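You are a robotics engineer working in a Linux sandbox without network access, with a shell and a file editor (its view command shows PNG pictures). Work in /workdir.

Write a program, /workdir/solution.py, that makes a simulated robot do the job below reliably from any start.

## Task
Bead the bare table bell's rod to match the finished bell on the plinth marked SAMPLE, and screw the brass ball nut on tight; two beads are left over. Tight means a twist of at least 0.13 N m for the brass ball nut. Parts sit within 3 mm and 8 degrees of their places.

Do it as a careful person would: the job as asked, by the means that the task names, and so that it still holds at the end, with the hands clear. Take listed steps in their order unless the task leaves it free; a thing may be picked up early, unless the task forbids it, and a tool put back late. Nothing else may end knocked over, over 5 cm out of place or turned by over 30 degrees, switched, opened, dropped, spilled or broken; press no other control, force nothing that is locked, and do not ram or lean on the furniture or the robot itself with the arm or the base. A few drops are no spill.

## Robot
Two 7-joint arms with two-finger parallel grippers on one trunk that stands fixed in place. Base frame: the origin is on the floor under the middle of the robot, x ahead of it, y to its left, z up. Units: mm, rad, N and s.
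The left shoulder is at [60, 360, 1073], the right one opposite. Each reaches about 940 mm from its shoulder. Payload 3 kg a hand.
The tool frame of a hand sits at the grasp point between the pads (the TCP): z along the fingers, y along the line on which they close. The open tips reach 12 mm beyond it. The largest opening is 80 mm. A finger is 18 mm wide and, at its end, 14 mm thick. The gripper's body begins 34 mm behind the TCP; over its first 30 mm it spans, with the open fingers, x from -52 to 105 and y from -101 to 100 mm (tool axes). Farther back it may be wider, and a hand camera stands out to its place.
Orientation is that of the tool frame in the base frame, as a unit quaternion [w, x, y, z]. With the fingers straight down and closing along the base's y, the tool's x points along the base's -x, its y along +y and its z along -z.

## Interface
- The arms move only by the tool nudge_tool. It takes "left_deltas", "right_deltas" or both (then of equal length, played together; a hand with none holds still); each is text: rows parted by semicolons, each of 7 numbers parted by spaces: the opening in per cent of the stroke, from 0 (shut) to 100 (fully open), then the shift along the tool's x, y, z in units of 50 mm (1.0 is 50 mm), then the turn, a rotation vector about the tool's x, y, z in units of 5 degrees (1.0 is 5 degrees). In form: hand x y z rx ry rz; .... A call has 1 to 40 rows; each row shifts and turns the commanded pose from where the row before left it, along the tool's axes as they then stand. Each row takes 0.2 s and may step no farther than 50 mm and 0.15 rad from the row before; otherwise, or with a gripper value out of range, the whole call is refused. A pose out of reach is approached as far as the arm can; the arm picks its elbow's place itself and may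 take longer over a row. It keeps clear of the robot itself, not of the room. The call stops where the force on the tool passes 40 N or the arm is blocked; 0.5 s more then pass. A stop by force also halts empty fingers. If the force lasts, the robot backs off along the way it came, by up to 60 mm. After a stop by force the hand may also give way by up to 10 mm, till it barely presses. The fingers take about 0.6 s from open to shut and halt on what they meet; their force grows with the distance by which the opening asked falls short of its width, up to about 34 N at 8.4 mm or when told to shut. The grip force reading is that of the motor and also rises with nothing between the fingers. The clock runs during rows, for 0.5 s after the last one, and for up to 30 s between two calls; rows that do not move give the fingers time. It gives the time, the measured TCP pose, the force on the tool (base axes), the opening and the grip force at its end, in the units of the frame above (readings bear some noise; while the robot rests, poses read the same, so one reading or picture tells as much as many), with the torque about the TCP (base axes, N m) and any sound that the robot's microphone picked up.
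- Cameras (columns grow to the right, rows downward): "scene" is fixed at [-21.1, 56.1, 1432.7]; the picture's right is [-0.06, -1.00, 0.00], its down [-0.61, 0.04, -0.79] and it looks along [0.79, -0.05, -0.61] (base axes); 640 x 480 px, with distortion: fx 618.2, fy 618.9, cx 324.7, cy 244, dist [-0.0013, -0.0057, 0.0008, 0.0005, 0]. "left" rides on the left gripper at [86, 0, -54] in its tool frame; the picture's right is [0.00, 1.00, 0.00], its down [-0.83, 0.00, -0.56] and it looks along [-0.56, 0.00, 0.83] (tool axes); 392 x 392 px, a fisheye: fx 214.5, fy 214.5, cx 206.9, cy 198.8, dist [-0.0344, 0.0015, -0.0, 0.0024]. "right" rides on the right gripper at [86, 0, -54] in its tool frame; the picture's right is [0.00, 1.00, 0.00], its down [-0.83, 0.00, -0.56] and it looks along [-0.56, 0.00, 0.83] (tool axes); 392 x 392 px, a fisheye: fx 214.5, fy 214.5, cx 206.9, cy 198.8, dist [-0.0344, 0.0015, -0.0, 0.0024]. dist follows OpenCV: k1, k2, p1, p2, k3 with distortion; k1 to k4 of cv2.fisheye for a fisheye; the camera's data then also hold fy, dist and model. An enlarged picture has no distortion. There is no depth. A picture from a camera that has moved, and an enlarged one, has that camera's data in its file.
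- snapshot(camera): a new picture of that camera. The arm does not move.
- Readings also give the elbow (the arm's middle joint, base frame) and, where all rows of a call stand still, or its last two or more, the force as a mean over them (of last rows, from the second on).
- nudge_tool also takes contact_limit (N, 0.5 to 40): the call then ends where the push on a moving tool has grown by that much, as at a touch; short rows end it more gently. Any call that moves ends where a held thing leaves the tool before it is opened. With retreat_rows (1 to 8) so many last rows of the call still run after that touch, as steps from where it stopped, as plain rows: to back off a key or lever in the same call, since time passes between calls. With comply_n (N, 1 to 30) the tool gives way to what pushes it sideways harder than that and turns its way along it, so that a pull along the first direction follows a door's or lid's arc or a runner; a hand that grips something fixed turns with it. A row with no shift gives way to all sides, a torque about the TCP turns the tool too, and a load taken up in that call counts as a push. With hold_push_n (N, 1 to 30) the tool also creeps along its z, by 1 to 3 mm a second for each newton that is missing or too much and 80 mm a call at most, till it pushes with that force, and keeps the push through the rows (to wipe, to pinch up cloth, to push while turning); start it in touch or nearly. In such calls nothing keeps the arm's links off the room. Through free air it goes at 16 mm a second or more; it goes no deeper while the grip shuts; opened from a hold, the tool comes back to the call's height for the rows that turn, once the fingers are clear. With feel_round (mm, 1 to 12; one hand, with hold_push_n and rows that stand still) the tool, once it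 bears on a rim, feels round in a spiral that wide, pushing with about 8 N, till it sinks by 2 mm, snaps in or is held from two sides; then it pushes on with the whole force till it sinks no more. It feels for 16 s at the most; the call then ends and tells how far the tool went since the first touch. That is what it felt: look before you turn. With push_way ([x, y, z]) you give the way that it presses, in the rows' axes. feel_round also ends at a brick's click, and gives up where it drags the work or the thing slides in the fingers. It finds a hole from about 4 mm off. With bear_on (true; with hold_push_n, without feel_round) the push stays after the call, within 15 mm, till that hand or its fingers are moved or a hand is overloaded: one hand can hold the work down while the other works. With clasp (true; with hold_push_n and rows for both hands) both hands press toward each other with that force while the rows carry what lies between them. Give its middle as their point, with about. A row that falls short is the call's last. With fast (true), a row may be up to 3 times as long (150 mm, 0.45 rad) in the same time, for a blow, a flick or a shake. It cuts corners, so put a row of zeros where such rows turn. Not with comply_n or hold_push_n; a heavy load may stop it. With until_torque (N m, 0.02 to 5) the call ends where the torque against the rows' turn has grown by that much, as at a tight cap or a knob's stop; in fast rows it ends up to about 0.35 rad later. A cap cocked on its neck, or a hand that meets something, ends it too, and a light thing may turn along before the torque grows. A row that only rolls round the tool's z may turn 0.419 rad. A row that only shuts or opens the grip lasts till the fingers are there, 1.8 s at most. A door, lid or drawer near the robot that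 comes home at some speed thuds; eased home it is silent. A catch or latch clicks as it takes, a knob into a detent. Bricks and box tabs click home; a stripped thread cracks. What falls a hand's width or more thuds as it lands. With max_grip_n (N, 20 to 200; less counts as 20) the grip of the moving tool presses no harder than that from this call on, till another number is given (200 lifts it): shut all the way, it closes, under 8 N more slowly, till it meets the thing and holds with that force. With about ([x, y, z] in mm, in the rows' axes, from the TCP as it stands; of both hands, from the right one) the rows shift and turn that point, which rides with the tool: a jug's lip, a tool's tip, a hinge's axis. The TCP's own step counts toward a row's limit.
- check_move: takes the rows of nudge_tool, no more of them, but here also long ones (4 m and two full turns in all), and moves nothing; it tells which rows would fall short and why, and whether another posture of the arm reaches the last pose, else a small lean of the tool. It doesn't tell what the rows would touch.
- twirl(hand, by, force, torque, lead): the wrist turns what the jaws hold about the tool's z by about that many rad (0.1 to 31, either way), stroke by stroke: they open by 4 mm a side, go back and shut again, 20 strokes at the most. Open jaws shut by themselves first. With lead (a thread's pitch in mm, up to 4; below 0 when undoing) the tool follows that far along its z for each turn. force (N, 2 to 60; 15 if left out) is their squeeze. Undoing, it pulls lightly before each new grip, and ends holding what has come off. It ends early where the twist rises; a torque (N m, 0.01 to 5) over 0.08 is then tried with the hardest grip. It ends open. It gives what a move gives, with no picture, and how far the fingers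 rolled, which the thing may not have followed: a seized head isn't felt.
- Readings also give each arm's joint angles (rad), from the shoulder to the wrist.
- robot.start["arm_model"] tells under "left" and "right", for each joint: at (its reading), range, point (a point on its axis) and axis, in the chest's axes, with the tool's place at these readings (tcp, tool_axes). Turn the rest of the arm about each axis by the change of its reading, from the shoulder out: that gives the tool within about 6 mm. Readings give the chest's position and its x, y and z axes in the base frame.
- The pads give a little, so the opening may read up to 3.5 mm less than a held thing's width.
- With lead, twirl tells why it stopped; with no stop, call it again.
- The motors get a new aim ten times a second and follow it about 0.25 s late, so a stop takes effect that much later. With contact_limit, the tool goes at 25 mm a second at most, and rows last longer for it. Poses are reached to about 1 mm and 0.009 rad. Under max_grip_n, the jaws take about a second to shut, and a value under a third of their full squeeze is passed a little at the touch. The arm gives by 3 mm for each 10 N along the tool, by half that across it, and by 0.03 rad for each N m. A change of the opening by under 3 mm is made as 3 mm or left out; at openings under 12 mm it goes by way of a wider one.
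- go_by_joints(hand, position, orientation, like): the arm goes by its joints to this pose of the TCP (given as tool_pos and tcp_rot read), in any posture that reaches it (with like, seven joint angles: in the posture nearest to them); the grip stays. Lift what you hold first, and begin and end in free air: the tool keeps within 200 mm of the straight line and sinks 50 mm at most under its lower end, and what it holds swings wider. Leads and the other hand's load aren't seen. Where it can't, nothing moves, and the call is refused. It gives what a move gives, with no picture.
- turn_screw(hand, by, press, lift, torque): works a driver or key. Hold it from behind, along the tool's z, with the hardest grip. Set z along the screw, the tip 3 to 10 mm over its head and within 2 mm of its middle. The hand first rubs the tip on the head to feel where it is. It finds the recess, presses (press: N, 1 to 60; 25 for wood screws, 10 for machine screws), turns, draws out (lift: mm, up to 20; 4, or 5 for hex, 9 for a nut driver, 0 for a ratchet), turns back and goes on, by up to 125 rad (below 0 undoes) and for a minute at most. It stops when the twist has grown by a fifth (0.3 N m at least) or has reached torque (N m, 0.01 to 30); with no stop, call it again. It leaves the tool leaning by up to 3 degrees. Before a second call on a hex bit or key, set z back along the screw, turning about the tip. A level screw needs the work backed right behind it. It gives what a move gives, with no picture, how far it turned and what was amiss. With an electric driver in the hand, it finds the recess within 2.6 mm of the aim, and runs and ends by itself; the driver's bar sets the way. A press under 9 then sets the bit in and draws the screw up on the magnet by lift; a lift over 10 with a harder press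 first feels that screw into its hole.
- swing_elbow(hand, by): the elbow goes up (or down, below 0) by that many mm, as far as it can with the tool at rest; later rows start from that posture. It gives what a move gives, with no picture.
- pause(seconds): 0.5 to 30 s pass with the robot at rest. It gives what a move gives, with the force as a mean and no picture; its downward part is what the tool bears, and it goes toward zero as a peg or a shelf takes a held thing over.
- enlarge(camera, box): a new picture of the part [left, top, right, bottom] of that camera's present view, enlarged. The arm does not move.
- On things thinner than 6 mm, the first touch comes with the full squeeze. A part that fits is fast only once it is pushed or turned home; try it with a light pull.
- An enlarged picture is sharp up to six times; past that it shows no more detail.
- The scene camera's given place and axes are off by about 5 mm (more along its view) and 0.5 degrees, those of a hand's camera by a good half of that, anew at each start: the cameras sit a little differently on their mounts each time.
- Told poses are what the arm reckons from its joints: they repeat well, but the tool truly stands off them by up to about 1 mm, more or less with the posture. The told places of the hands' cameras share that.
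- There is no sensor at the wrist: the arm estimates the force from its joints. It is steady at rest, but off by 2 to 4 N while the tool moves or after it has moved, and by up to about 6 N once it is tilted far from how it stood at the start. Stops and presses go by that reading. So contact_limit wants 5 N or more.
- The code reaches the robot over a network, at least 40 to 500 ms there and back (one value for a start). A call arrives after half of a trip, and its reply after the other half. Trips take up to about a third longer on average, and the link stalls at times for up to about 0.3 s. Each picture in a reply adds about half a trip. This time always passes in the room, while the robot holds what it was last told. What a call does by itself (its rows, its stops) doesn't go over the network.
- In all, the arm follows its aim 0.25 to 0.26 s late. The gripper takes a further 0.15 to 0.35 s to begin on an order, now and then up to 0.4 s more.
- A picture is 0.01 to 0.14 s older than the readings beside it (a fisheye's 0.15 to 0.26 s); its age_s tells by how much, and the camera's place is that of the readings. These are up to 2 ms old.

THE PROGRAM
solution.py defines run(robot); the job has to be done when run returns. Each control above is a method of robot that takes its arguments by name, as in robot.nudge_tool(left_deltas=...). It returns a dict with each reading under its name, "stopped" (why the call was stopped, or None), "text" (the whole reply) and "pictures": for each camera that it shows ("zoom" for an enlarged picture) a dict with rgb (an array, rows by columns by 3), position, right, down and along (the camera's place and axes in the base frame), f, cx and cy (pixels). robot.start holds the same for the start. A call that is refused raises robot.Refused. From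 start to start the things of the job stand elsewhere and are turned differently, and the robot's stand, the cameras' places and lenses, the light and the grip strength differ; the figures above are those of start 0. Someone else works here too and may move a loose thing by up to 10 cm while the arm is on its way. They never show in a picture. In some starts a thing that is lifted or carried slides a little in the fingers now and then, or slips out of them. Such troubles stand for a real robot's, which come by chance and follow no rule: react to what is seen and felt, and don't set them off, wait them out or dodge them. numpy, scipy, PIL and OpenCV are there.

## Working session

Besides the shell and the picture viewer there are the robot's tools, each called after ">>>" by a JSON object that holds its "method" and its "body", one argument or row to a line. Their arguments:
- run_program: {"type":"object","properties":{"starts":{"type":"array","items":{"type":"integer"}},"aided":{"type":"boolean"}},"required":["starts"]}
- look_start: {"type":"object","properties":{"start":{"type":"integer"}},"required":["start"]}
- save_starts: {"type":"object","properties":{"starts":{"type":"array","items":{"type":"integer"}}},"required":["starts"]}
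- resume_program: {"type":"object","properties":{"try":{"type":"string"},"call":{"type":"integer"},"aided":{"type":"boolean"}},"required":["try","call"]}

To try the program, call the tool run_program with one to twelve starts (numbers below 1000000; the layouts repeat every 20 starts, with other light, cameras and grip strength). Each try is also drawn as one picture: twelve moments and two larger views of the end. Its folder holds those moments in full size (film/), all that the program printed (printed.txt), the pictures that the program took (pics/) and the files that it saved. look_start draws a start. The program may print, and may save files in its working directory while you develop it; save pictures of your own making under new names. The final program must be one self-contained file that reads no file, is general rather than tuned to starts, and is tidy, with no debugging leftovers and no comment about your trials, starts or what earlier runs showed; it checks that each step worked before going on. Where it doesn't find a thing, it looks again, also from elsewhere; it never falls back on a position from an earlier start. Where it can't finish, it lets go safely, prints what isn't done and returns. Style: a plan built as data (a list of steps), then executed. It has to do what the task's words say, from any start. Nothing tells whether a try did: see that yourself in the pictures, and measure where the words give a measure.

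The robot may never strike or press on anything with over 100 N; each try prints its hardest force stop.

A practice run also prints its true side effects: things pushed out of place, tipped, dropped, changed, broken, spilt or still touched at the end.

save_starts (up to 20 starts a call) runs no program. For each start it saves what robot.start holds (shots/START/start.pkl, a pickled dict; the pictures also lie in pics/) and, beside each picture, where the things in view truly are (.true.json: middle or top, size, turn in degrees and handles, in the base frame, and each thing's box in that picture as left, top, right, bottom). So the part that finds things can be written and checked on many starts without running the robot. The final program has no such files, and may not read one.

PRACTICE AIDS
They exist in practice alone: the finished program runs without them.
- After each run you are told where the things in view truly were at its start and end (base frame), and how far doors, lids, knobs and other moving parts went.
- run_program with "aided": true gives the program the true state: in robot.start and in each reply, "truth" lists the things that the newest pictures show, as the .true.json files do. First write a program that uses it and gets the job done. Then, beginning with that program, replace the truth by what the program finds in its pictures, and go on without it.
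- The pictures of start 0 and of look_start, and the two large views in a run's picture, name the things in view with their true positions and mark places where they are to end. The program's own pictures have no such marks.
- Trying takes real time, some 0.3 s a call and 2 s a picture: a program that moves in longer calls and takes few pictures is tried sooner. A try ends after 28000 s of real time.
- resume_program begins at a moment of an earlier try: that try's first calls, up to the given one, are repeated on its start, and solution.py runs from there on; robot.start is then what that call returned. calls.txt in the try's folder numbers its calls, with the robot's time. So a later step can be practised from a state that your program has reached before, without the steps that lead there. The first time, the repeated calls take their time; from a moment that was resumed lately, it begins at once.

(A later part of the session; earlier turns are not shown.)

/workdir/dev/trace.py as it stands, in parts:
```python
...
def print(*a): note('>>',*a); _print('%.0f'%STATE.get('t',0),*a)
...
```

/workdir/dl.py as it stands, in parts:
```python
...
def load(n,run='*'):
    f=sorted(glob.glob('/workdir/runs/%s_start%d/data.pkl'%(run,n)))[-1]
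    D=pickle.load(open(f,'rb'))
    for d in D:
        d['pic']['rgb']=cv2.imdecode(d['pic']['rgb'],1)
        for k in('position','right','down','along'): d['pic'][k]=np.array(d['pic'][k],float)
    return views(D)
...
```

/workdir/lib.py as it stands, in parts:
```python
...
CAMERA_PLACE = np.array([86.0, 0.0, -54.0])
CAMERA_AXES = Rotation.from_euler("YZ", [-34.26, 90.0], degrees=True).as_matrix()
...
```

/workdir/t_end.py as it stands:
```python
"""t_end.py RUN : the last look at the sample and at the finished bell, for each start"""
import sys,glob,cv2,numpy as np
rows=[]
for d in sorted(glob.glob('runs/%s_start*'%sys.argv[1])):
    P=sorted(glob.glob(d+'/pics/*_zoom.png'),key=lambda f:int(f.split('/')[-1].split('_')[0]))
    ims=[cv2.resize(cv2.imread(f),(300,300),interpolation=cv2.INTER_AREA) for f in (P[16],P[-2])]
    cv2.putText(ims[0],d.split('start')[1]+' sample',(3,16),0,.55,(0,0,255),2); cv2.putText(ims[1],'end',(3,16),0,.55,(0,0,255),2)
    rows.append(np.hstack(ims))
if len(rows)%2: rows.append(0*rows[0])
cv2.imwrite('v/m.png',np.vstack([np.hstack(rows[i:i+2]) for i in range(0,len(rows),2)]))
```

View /workdir/runs/042_start120/film.png

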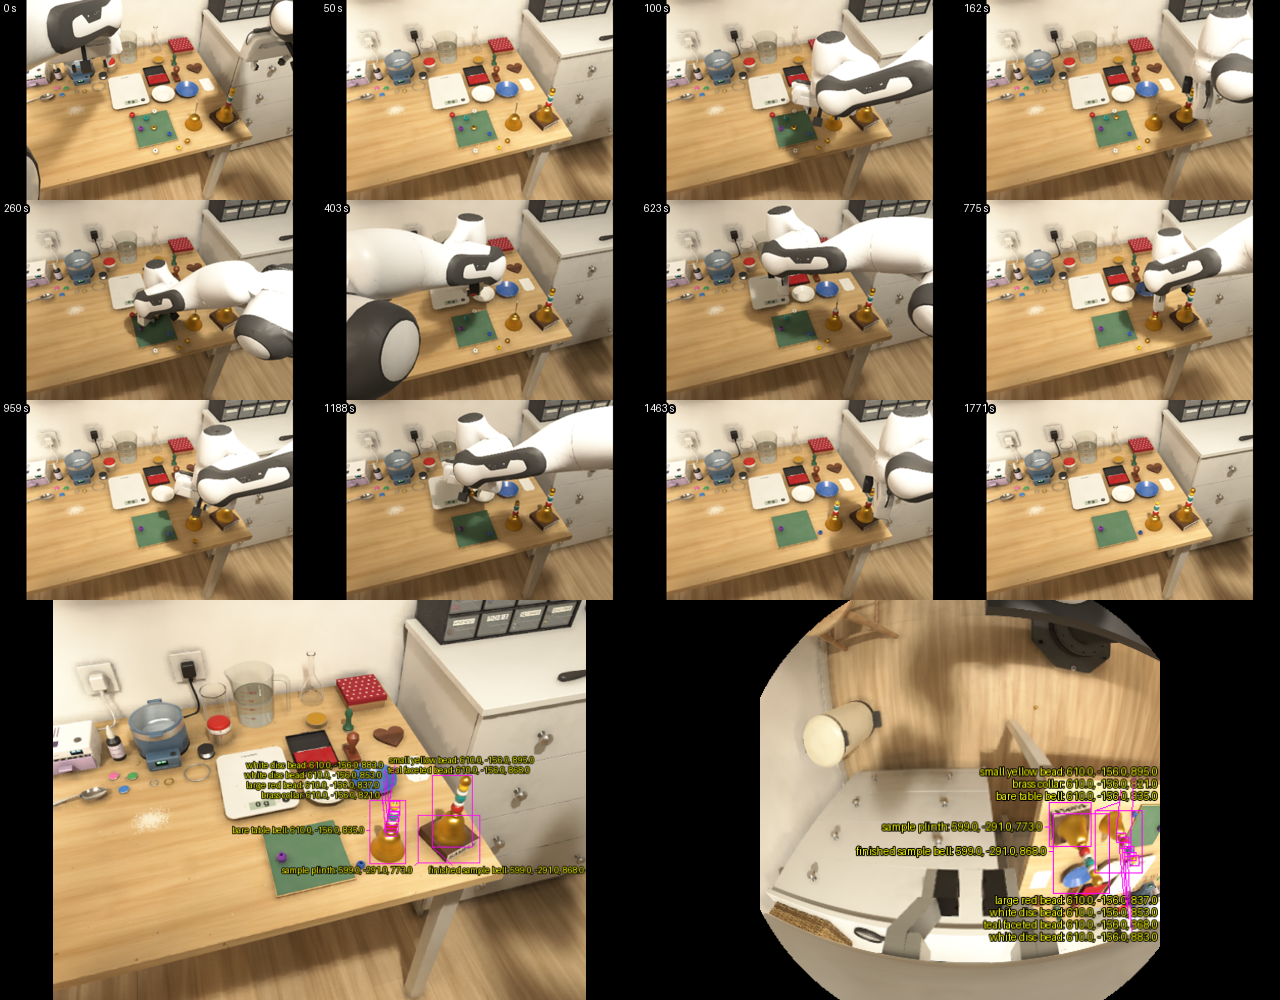

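```bash
cd /workdir && cat > t_slip.py <<'EOF'
"""the pictures of the nut in the fingers, for each nut grasp of a plain run"""
import sys,glob,json,cv2,numpy as np
from lib import CAMERA_AXES,CAMERA_PLACE
np.set_printoptions(precision=1,suppress=True)
for d in sys.argv[1:]:
    P=sorted(glob.glob('runs/'+d+'/pics/*_zoom.json'),key=lambda f:int(f.split('/')[-1].split('_')[0]))
    L=[]
    for f in P:
        j=json.load(open(f)); ax=np.column_stack([j[k] for k in('right','down','along')]); R=ax@CAMERA_AXES.T
        L.append((f,np.array(j['position'])-R@CAMERA_PLACE,R))
    print(d)
    for i,(f,p,R) in enumerate(L[:-1]):
        if p[2]<797 and L[i+1][1][2]>=797: print('  ',f.split('/')[-1],p,'tilt %.0f'%np.degrees(np.arctan2(R[2,0],-R[2,2])),'next',L[i+1][1])
EOF
python3 t_slip.py 042_start120 042_start125 042_start118 041_start107 039_start100 039_start105
```

```text
042_start120
   215_zoom.json [681.   -9.9 781.4] tilt 0 next [ 612.2 -155.3  944.4]
   297_zoom.json [716.1  88.7 782.5] tilt 0 next [634.7  13.4 975.5]
   353_zoom.json [594.3  24.  782.5] tilt 0 next [ 610.2 -157.1  944.2]
   413_zoom.json [524.9  35.5 773.9] tilt 0 next [ 611.1 -156.2  944.1]
   477_zoom.json [682.8  34.7 781.3] tilt 0 next [ 612.5 -156.7  944.7]
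   536_zoom.json [715.3  -9.6 781.6] tilt 0 next [ 611.6 -156.5  944.3]
   599_zoom.json [513.1 -57.2 773.5] tilt 1 next [ 610.5 -157.4  944. ]
   659_zoom.json [532.6 -99.  773.4] tilt 0 next [ 370.  -170.9 1050.9]
   712_zoom.json [ 523.1 -128.2  774.5] tilt -0 next [633.4  13.9 974.3]
   766_zoom.json [603.2  13.3 783.7] tilt -20 next [634.4  15.4 975.6]
   815_zoom.json [597.1  28.3 783.9] tilt -20 next [633.6  15.  975.3]
   863_zoom.json [591.4  20.  784.3] tilt 45 next [ 511.9 -116.4  974.3]
   933_zoom.json [595.7  15.9 783.9] tilt -20 next [635.6  13.9 975.6]
   986_zoom.json [593.   24.2 781.1] tilt 0 next [ 370.2 -169.6 1050. ]
042_start125
   141_zoom.json [665.6  29.7 782.5] tilt 0 next [ 675.6 -146.6  943.8]
   230_zoom.json [690.7 133.  774.6] tilt 0 next [625.5  -5.5 973. ]
   286_zoom.json [586.    4.8 781.8] tilt -0 next [ 675.5 -147.1  943.5]
   347_zoom.json [580.7 153.3 774.2] tilt -0 next [ 676.1 -147.   943.6]
   455_zoom.json [741.9   1.2 772.9] tilt 0 next [624.8  -5.1 975.1]
   509_zoom.json [584.    6.5 781.8] tilt 0 next [ 674.7 -147.4  944.2]
   566_zoom.json [678.  -58.5 781.5] tilt -0 next [ 675.9 -147.1  943.9]
   629_zoom.json [523.4  20.5 773.5] tilt -0 next [624.4  -4.6 974.5]
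   679_zoom.json [591.7  -3.9 784. ] tilt -20 next [623.9  -1.9 975.9]
   732_zoom.json [570.1   7.  783.3] tilt -20 next [623.4  -3.4 975.2]
   782_zoom.json [584.5  -4.2 781.7] tilt 0 next [ 676.4 -147.   943.5]
   843_zoom.json [639.8 122.6 773.3] tilt 0 next [630.2 110.1 975.3]
   881_zoom.json [632.  101.2 773.7] tilt -0 next [623.5  -2.7 974.9]
   934_zoom.json [588.4   1.8 783.7] tilt -20 next [ 450.6 -200.2 1049.7]
   989_zoom.json [591.9   1.7 784.4] tilt -20 next [624.6  -3.7 975.1]
   1041_zoom.json [593.1 -15.6 781.5] tilt 0 next [624.7  -3.5 975.3]
   1091_zoom.json [592.8  -7.5 783.5] tilt -20 next [623.9  -2.6 976.1]
   1142_zoom.json [584.9  -3.3 784. ] tilt -20 next [ 369.4 -170.4 1050.2]
   1204_zoom.json [584.4  -1.6 784. ] tilt -20 next [623.2  -3.7 975. ]
   1257_zoom.json [583.   -2.5 783.6] tilt -20 next [623.7  -2.1 975.5]
   1310_zoom.json [581.2   8.8 780.5] tilt 0 next [ 675.5 -147.6  943.9]
042_start118
   154_zoom.json [573.7 259.6 773.4] tilt 0 next [524.9 143.6 975. ]
   218_zoom.json [505.5 144.3 781.9] tilt -0 next [485.    0.7 944.6]
   283_zoom.json [579.7 199.  782.3] tilt -0 next [486.3   1.  944.5]
   347_zoom.json [588.2  94.4 781.6] tilt -0 next [485.2   1.5 944.2]
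   410_zoom.json [622.9 133.  773.6] tilt -0 next [486.1   0.9 944.8]
   472_zoom.json [400.7 158.  773.6] tilt 0 next [485.3   0.6 944.4]
   534_zoom.json [451.7 149.8 781.5] tilt -0 next [485.8   1.4 944.7]
   600_zoom.json [485.4 263.5 773.6] tilt 0 next [459.7 164.6 974.9]
   696_zoom.json [479.9 300.3 776.4] tilt -20 next [525.8 142.6 975.4]
   757_zoom.json [531.2 132.5 781.9] tilt -0 next [524.4 145.3 974.9]
   805_zoom.json [536.5 151.3 781.5] tilt -0 next [524.6 145.1 975.7]
   855_zoom.json [487.8 154.8 784.3] tilt -20 next [525.7 144.1 975.7]
   907_zoom.json [543.5 145.  784.3] tilt -20 next [524.7 144.1 975.4]
   960_zoom.json [480.7 154.1 781.9] tilt -0 next [484.8   0.6 943.9]
041_start107
   161_zoom.json [505.  222.6 773.5] tilt 0 next [545.6 -98.6 944.2]
   227_zoom.json [561.5 211.9 774.7] tilt -0 next [547.  -99.6 943.5]
   296_zoom.json [593.8 -22.9 781.8] tilt -0 next [546.8 -98.4 943.8]
   364_zoom.json [643.2  63.5 773.4] tilt 0 next [546.  -99.3 944.4]
   425_zoom.json [507.8 162.5 773.5] tilt 0 next [547.5 -99.7 943.7]
   546_zoom.json [412.9  34.3 773.8] tilt 0 next [547.3 -99.2 944. ]
   656_zoom.json [618.  183.  773.7] tilt 0 next [526.7  44.4 975.1]
   713_zoom.json [485.5  54.8 781.7] tilt 0 next [430.1  40.7 974. ]
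   787_zoom.json [465.5  90.7 784.2] tilt 45 next [524.8  44.6 974.9]
   838_zoom.json [474.3  41.1 784.5] tilt -20 next [525.4  45.6 975. ]
   889_zoom.json [569.1  44.2 782.6] tilt -0 next [ 546.2 -100.3  943.8]
039_start100
   137_zoom.json [629.4  15.6 781.3] tilt -0 next [ 610.7 -154.6  944. ]
   225_zoom.json [717.5  89.5 782.4] tilt -0 next [633.4  15.3 975.3]
   282_zoom.json [595.6  24.8 782.5] tilt 0 next [ 611.7 -155.5  943.8]
   346_zoom.json [714.6  -8.7 781.8] tilt -0 next [ 611.2 -155.1  943.4]
   411_zoom.json [682.2  35.7 781.5] tilt -0 next [ 611.3 -157.3  943.3]
   478_zoom.json [525.1  36.6 773.3] tilt 0 next [ 611.5 -156.4  943.8]
   550_zoom.json [512.4 -56.5 773.7] tilt 0 next [ 612.7 -154.4  943.9]
   613_zoom.json [533.  -98.2 773.5] tilt -0 next [ 612.  -155.5  943.9]
039_start105
   139_zoom.json [665.3  30.4 780.3] tilt -0 next [ 672.1 -146.7  944.1]
   227_zoom.json [691.  134.2 773.8] tilt 0 next [623.2  -4.7 975.1]
   288_zoom.json [583.    6.2 781.2] tilt 0 next [ 674.6 -147.8  944.3]
   353_zoom.json [678.6 -59.2 781.6] tilt 0 next [ 674.5 -146.8  944.1]
   507_zoom.json [744.   63.2 773.7] tilt 0 next [624.9  -5.7 975.4]
   566_zoom.json [583.6   4.9 782.4] tilt 0 next [ 674.9 -147.1  944.1]
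   628_zoom.json [580.5 153.2 774. ] tilt 0 next [ 674.3 -147.6  943.7]
   690_zoom.json [522.5  22.  773. ] tilt 0 next [623.9  -5.2 975.5]
   743_zoom.json [593.5  -4.7 783.6] tilt -20 next [624.8  -3.1 976.6]
   796_zoom.json [568.4  -0.4 784.2] tilt -20 next [624.4  -4.2 976. ]
   849_zoom.json [583.4  -2.2 782.3] tilt 0 next [ 673.8 -147.8  943.9]
   914_zoom.json [639.5 123.  774. ] tilt -0 next [ 675.1 -149.   943.9]
```

```bash
cd /workdir && cat > t_slip2.py <<'EOF'
import cv2,numpy as np
L=[('042_start120',659,'slipped'),('042_start120',863,'slipped'),('042_start120',986,'slipped'),('042_start125',843,'slipped'),('042_start125',934,'slipped'),('042_start125',1142,'slipped'),('042_start118',600,'slipped'),('041_start107',713,'slipped'),
   ('039_start100',613,'held'),('042_start120',712,'held'),('042_start120',766,'held'),('039_start105',914,'held'),('042_start125',881,'held'),('042_start125',989,'held'),('042_start118',960,'held'),('041_start107',656,'held')]
ims=[]
for d,n,t in L:
    im=cv2.resize(cv2.imread('runs/%s/pics/%d_zoom.png'%(d,n)),(300,300),interpolation=cv2.INTER_AREA)
    cv2.putText(im,'%s #%d %s'%(d.split('start')[1],n,t),(3,16),0,.55,(0,0,255),2); ims.append(im)
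cv2.imwrite('v/m.png',np.vstack([np.hstack(ims[i:i+4]) for i in range(0,16,4)]))
EOF
python3 t_slip2.py; grep -B6 "STOP.*left the tool" runs/*/log.txt | grep -i "shut\|in_fingers" | cut -c1-170
```

```text
runs/028_start23/log.txt- 137.7 #32 shut right 20.5 31.3 [492.04 -72.86 773.65]
runs/028_start23/log.txt- 139.2 #33 in_fingers <pick brass collar c[ 0.16 -0.    8.34] a[ 0.01  0.   -1.  ] lean0 e0.85 h0.25 
runs/031_start41/log.txt- 915.0 #180 shut right 20.5 30.6 [474.65 -85.67 773.31]
runs/031_start41/log.txt- 916.4 #181 in_fingers <pick ball nut c[-0.13 -0.04  4.2 ] a[ 0.  0. -1.] lean1 e0.96 h0.00 
runs/033_start41/log.txt-1193.4 #52 shut right 20.7 31.4 [534.94 -55.81 780.6 ]
runs/033_start41/log.txt-1194.8 #53 in_fingers <pick ball nut c[ 0.11 -0.07  2.33] a[-0. -0. -1.] lean0 e0.95 h0.00 
runs/033_start41/log.txt-1657.8 #134 shut right 20.7 30.7 [531.53 -68.63 782.07]
runs/033_start41/log.txt-1659.1 #135 in_fingers <pick ball nut c[ 0.18 -0.13  3.29] a[ 0.92  0.   -0.4 ] lean66 e0.92 h0.00 
runs/037_start96/log.txt- 263.0 #53 shut right 20.5 27.1 [583.77 104.84 781.48]
runs/037_start96/log.txt- 264.3 #54 in_fingers <pick brass collar c[ 0.37 -0.04  8.  ] a[ 0.01  0.   -1.  ] lean0 e0.82 h0.24 
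```

View /workdir/v/m.png

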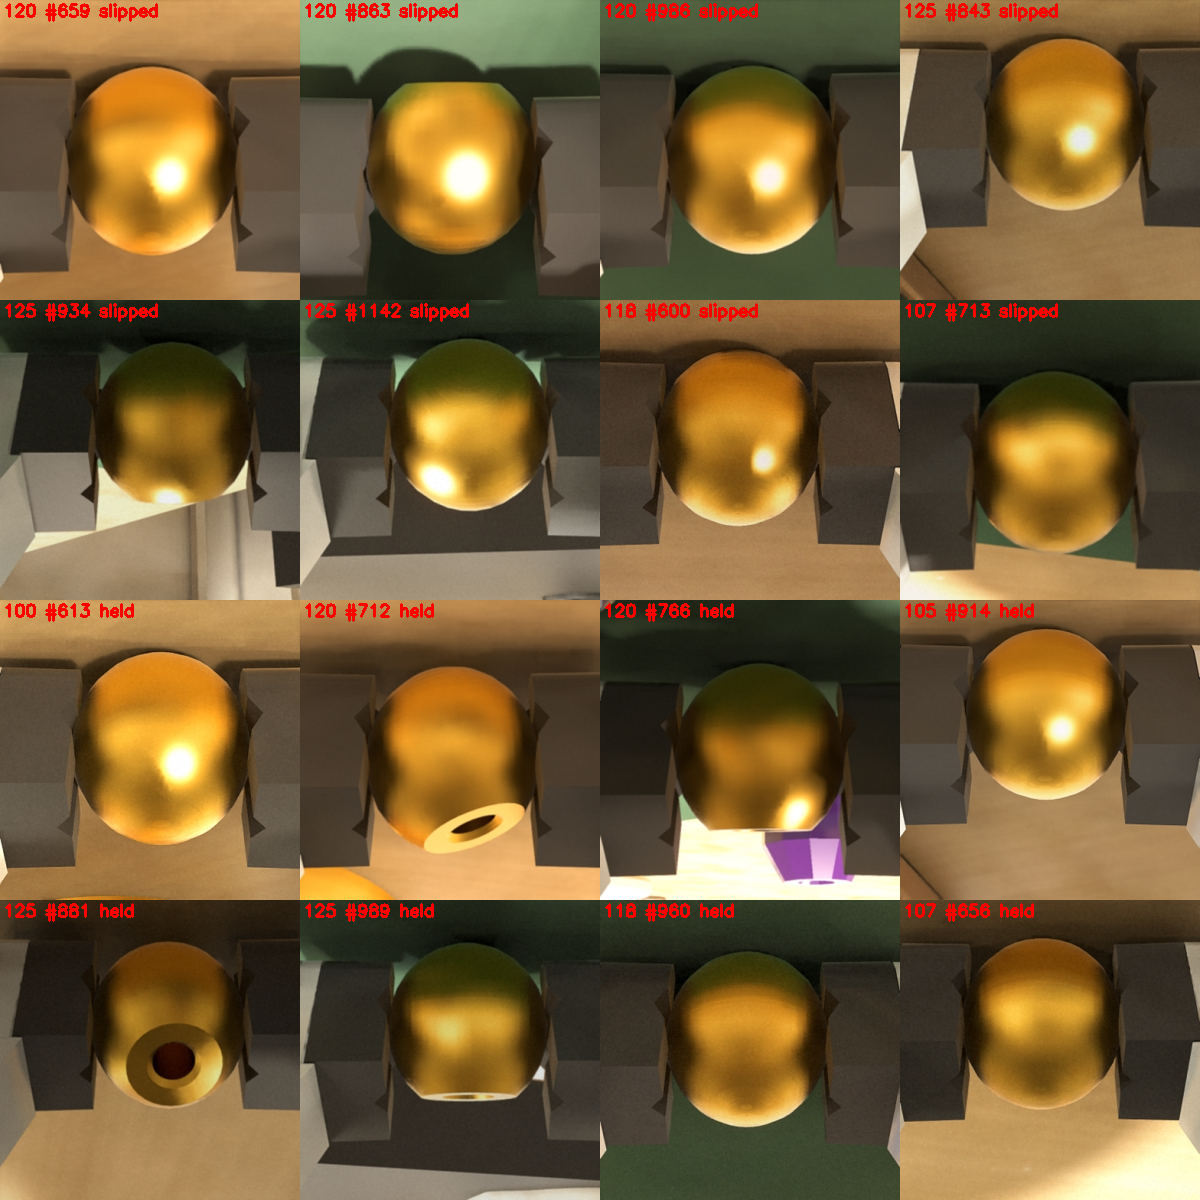

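```bash
cd /workdir && python3 t_end.py 042 && cmp solution.py runs/042_start125/solution.py && cmp solution.py runs/040_start103/solution.py && echo "same file in all 20 tries"; grep -n -i "open(\|pickle\|truth\|import os\|sleep\|\.json\|imwrite\|trial\|layout\|debug\|TODO" solution.py; echo "--- prints"; grep -n "print(" solution.py; echo "--- imports"; grep -n "^import\|^from" solution.py; echo "--- last twirl replies in a traced run"; grep twirl runs/037_start96/log.txt | tail -3 | cut -c1-260
```

```text
same file in all 20 tries
--- prints
1226:        print("The sample has, from the bottom:", ", ".join(kind.name for kind in self.order))
1575:            print(f"{step.name}: {trouble}")
1584:        print("Not done:", "; ".join(step.name for step in undone))
1586:        print("The bell is beaded like the sample and its nut is tight.")
--- imports
5:from collections import namedtuple
6:from dataclasses import dataclass, field, replace
7:from functools import cache, cached_property
8:from itertools import accumulate, dropwhile, groupby, pairwise, permutations, product
10:import cv2
11:import numpy as np
12:from scipy.optimize import least_squares
13:from scipy.spatial.transform import Rotation
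--- last twirl replies in a traced run
1306.6 #218 twirl the twist at the wrist rose to the torque asked for [598.2, -76.1, 916.5] 33.6 [-0.03, 0.0, 0.13] [1.1, -0.2, -1.8] ['fingers rolled: 0.349']
1321.7 #218 twirl the twist at the wrist rose to the torque asked for [597.9, -76.0, 917.1] 32.9 [-0.17, 0.07, 0.02] [1.4, 0.7, -0.4] ['fingers rolled: 0.017']
1336.8 #218 twirl the twist at the wrist rose to the torque asked for [598.3, -76.4, 916.8] 33.6 [-0.09, -0.22, 0.05] [-1.2, 0.3, -0.1] ['fingers rolled: 0.384']
```

View /workdir/v/m.png

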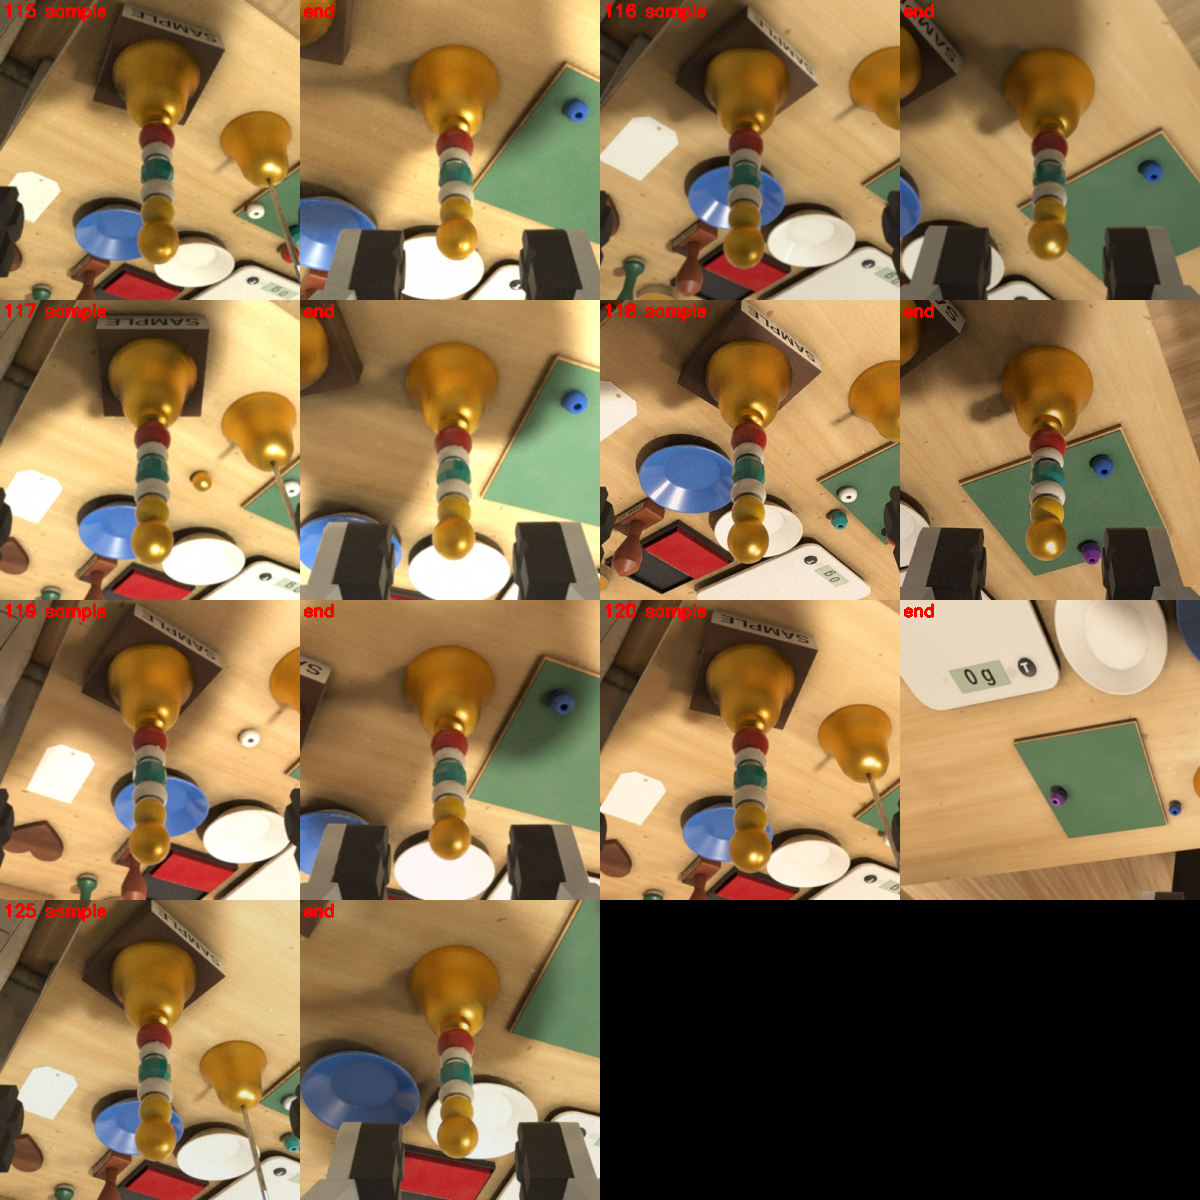

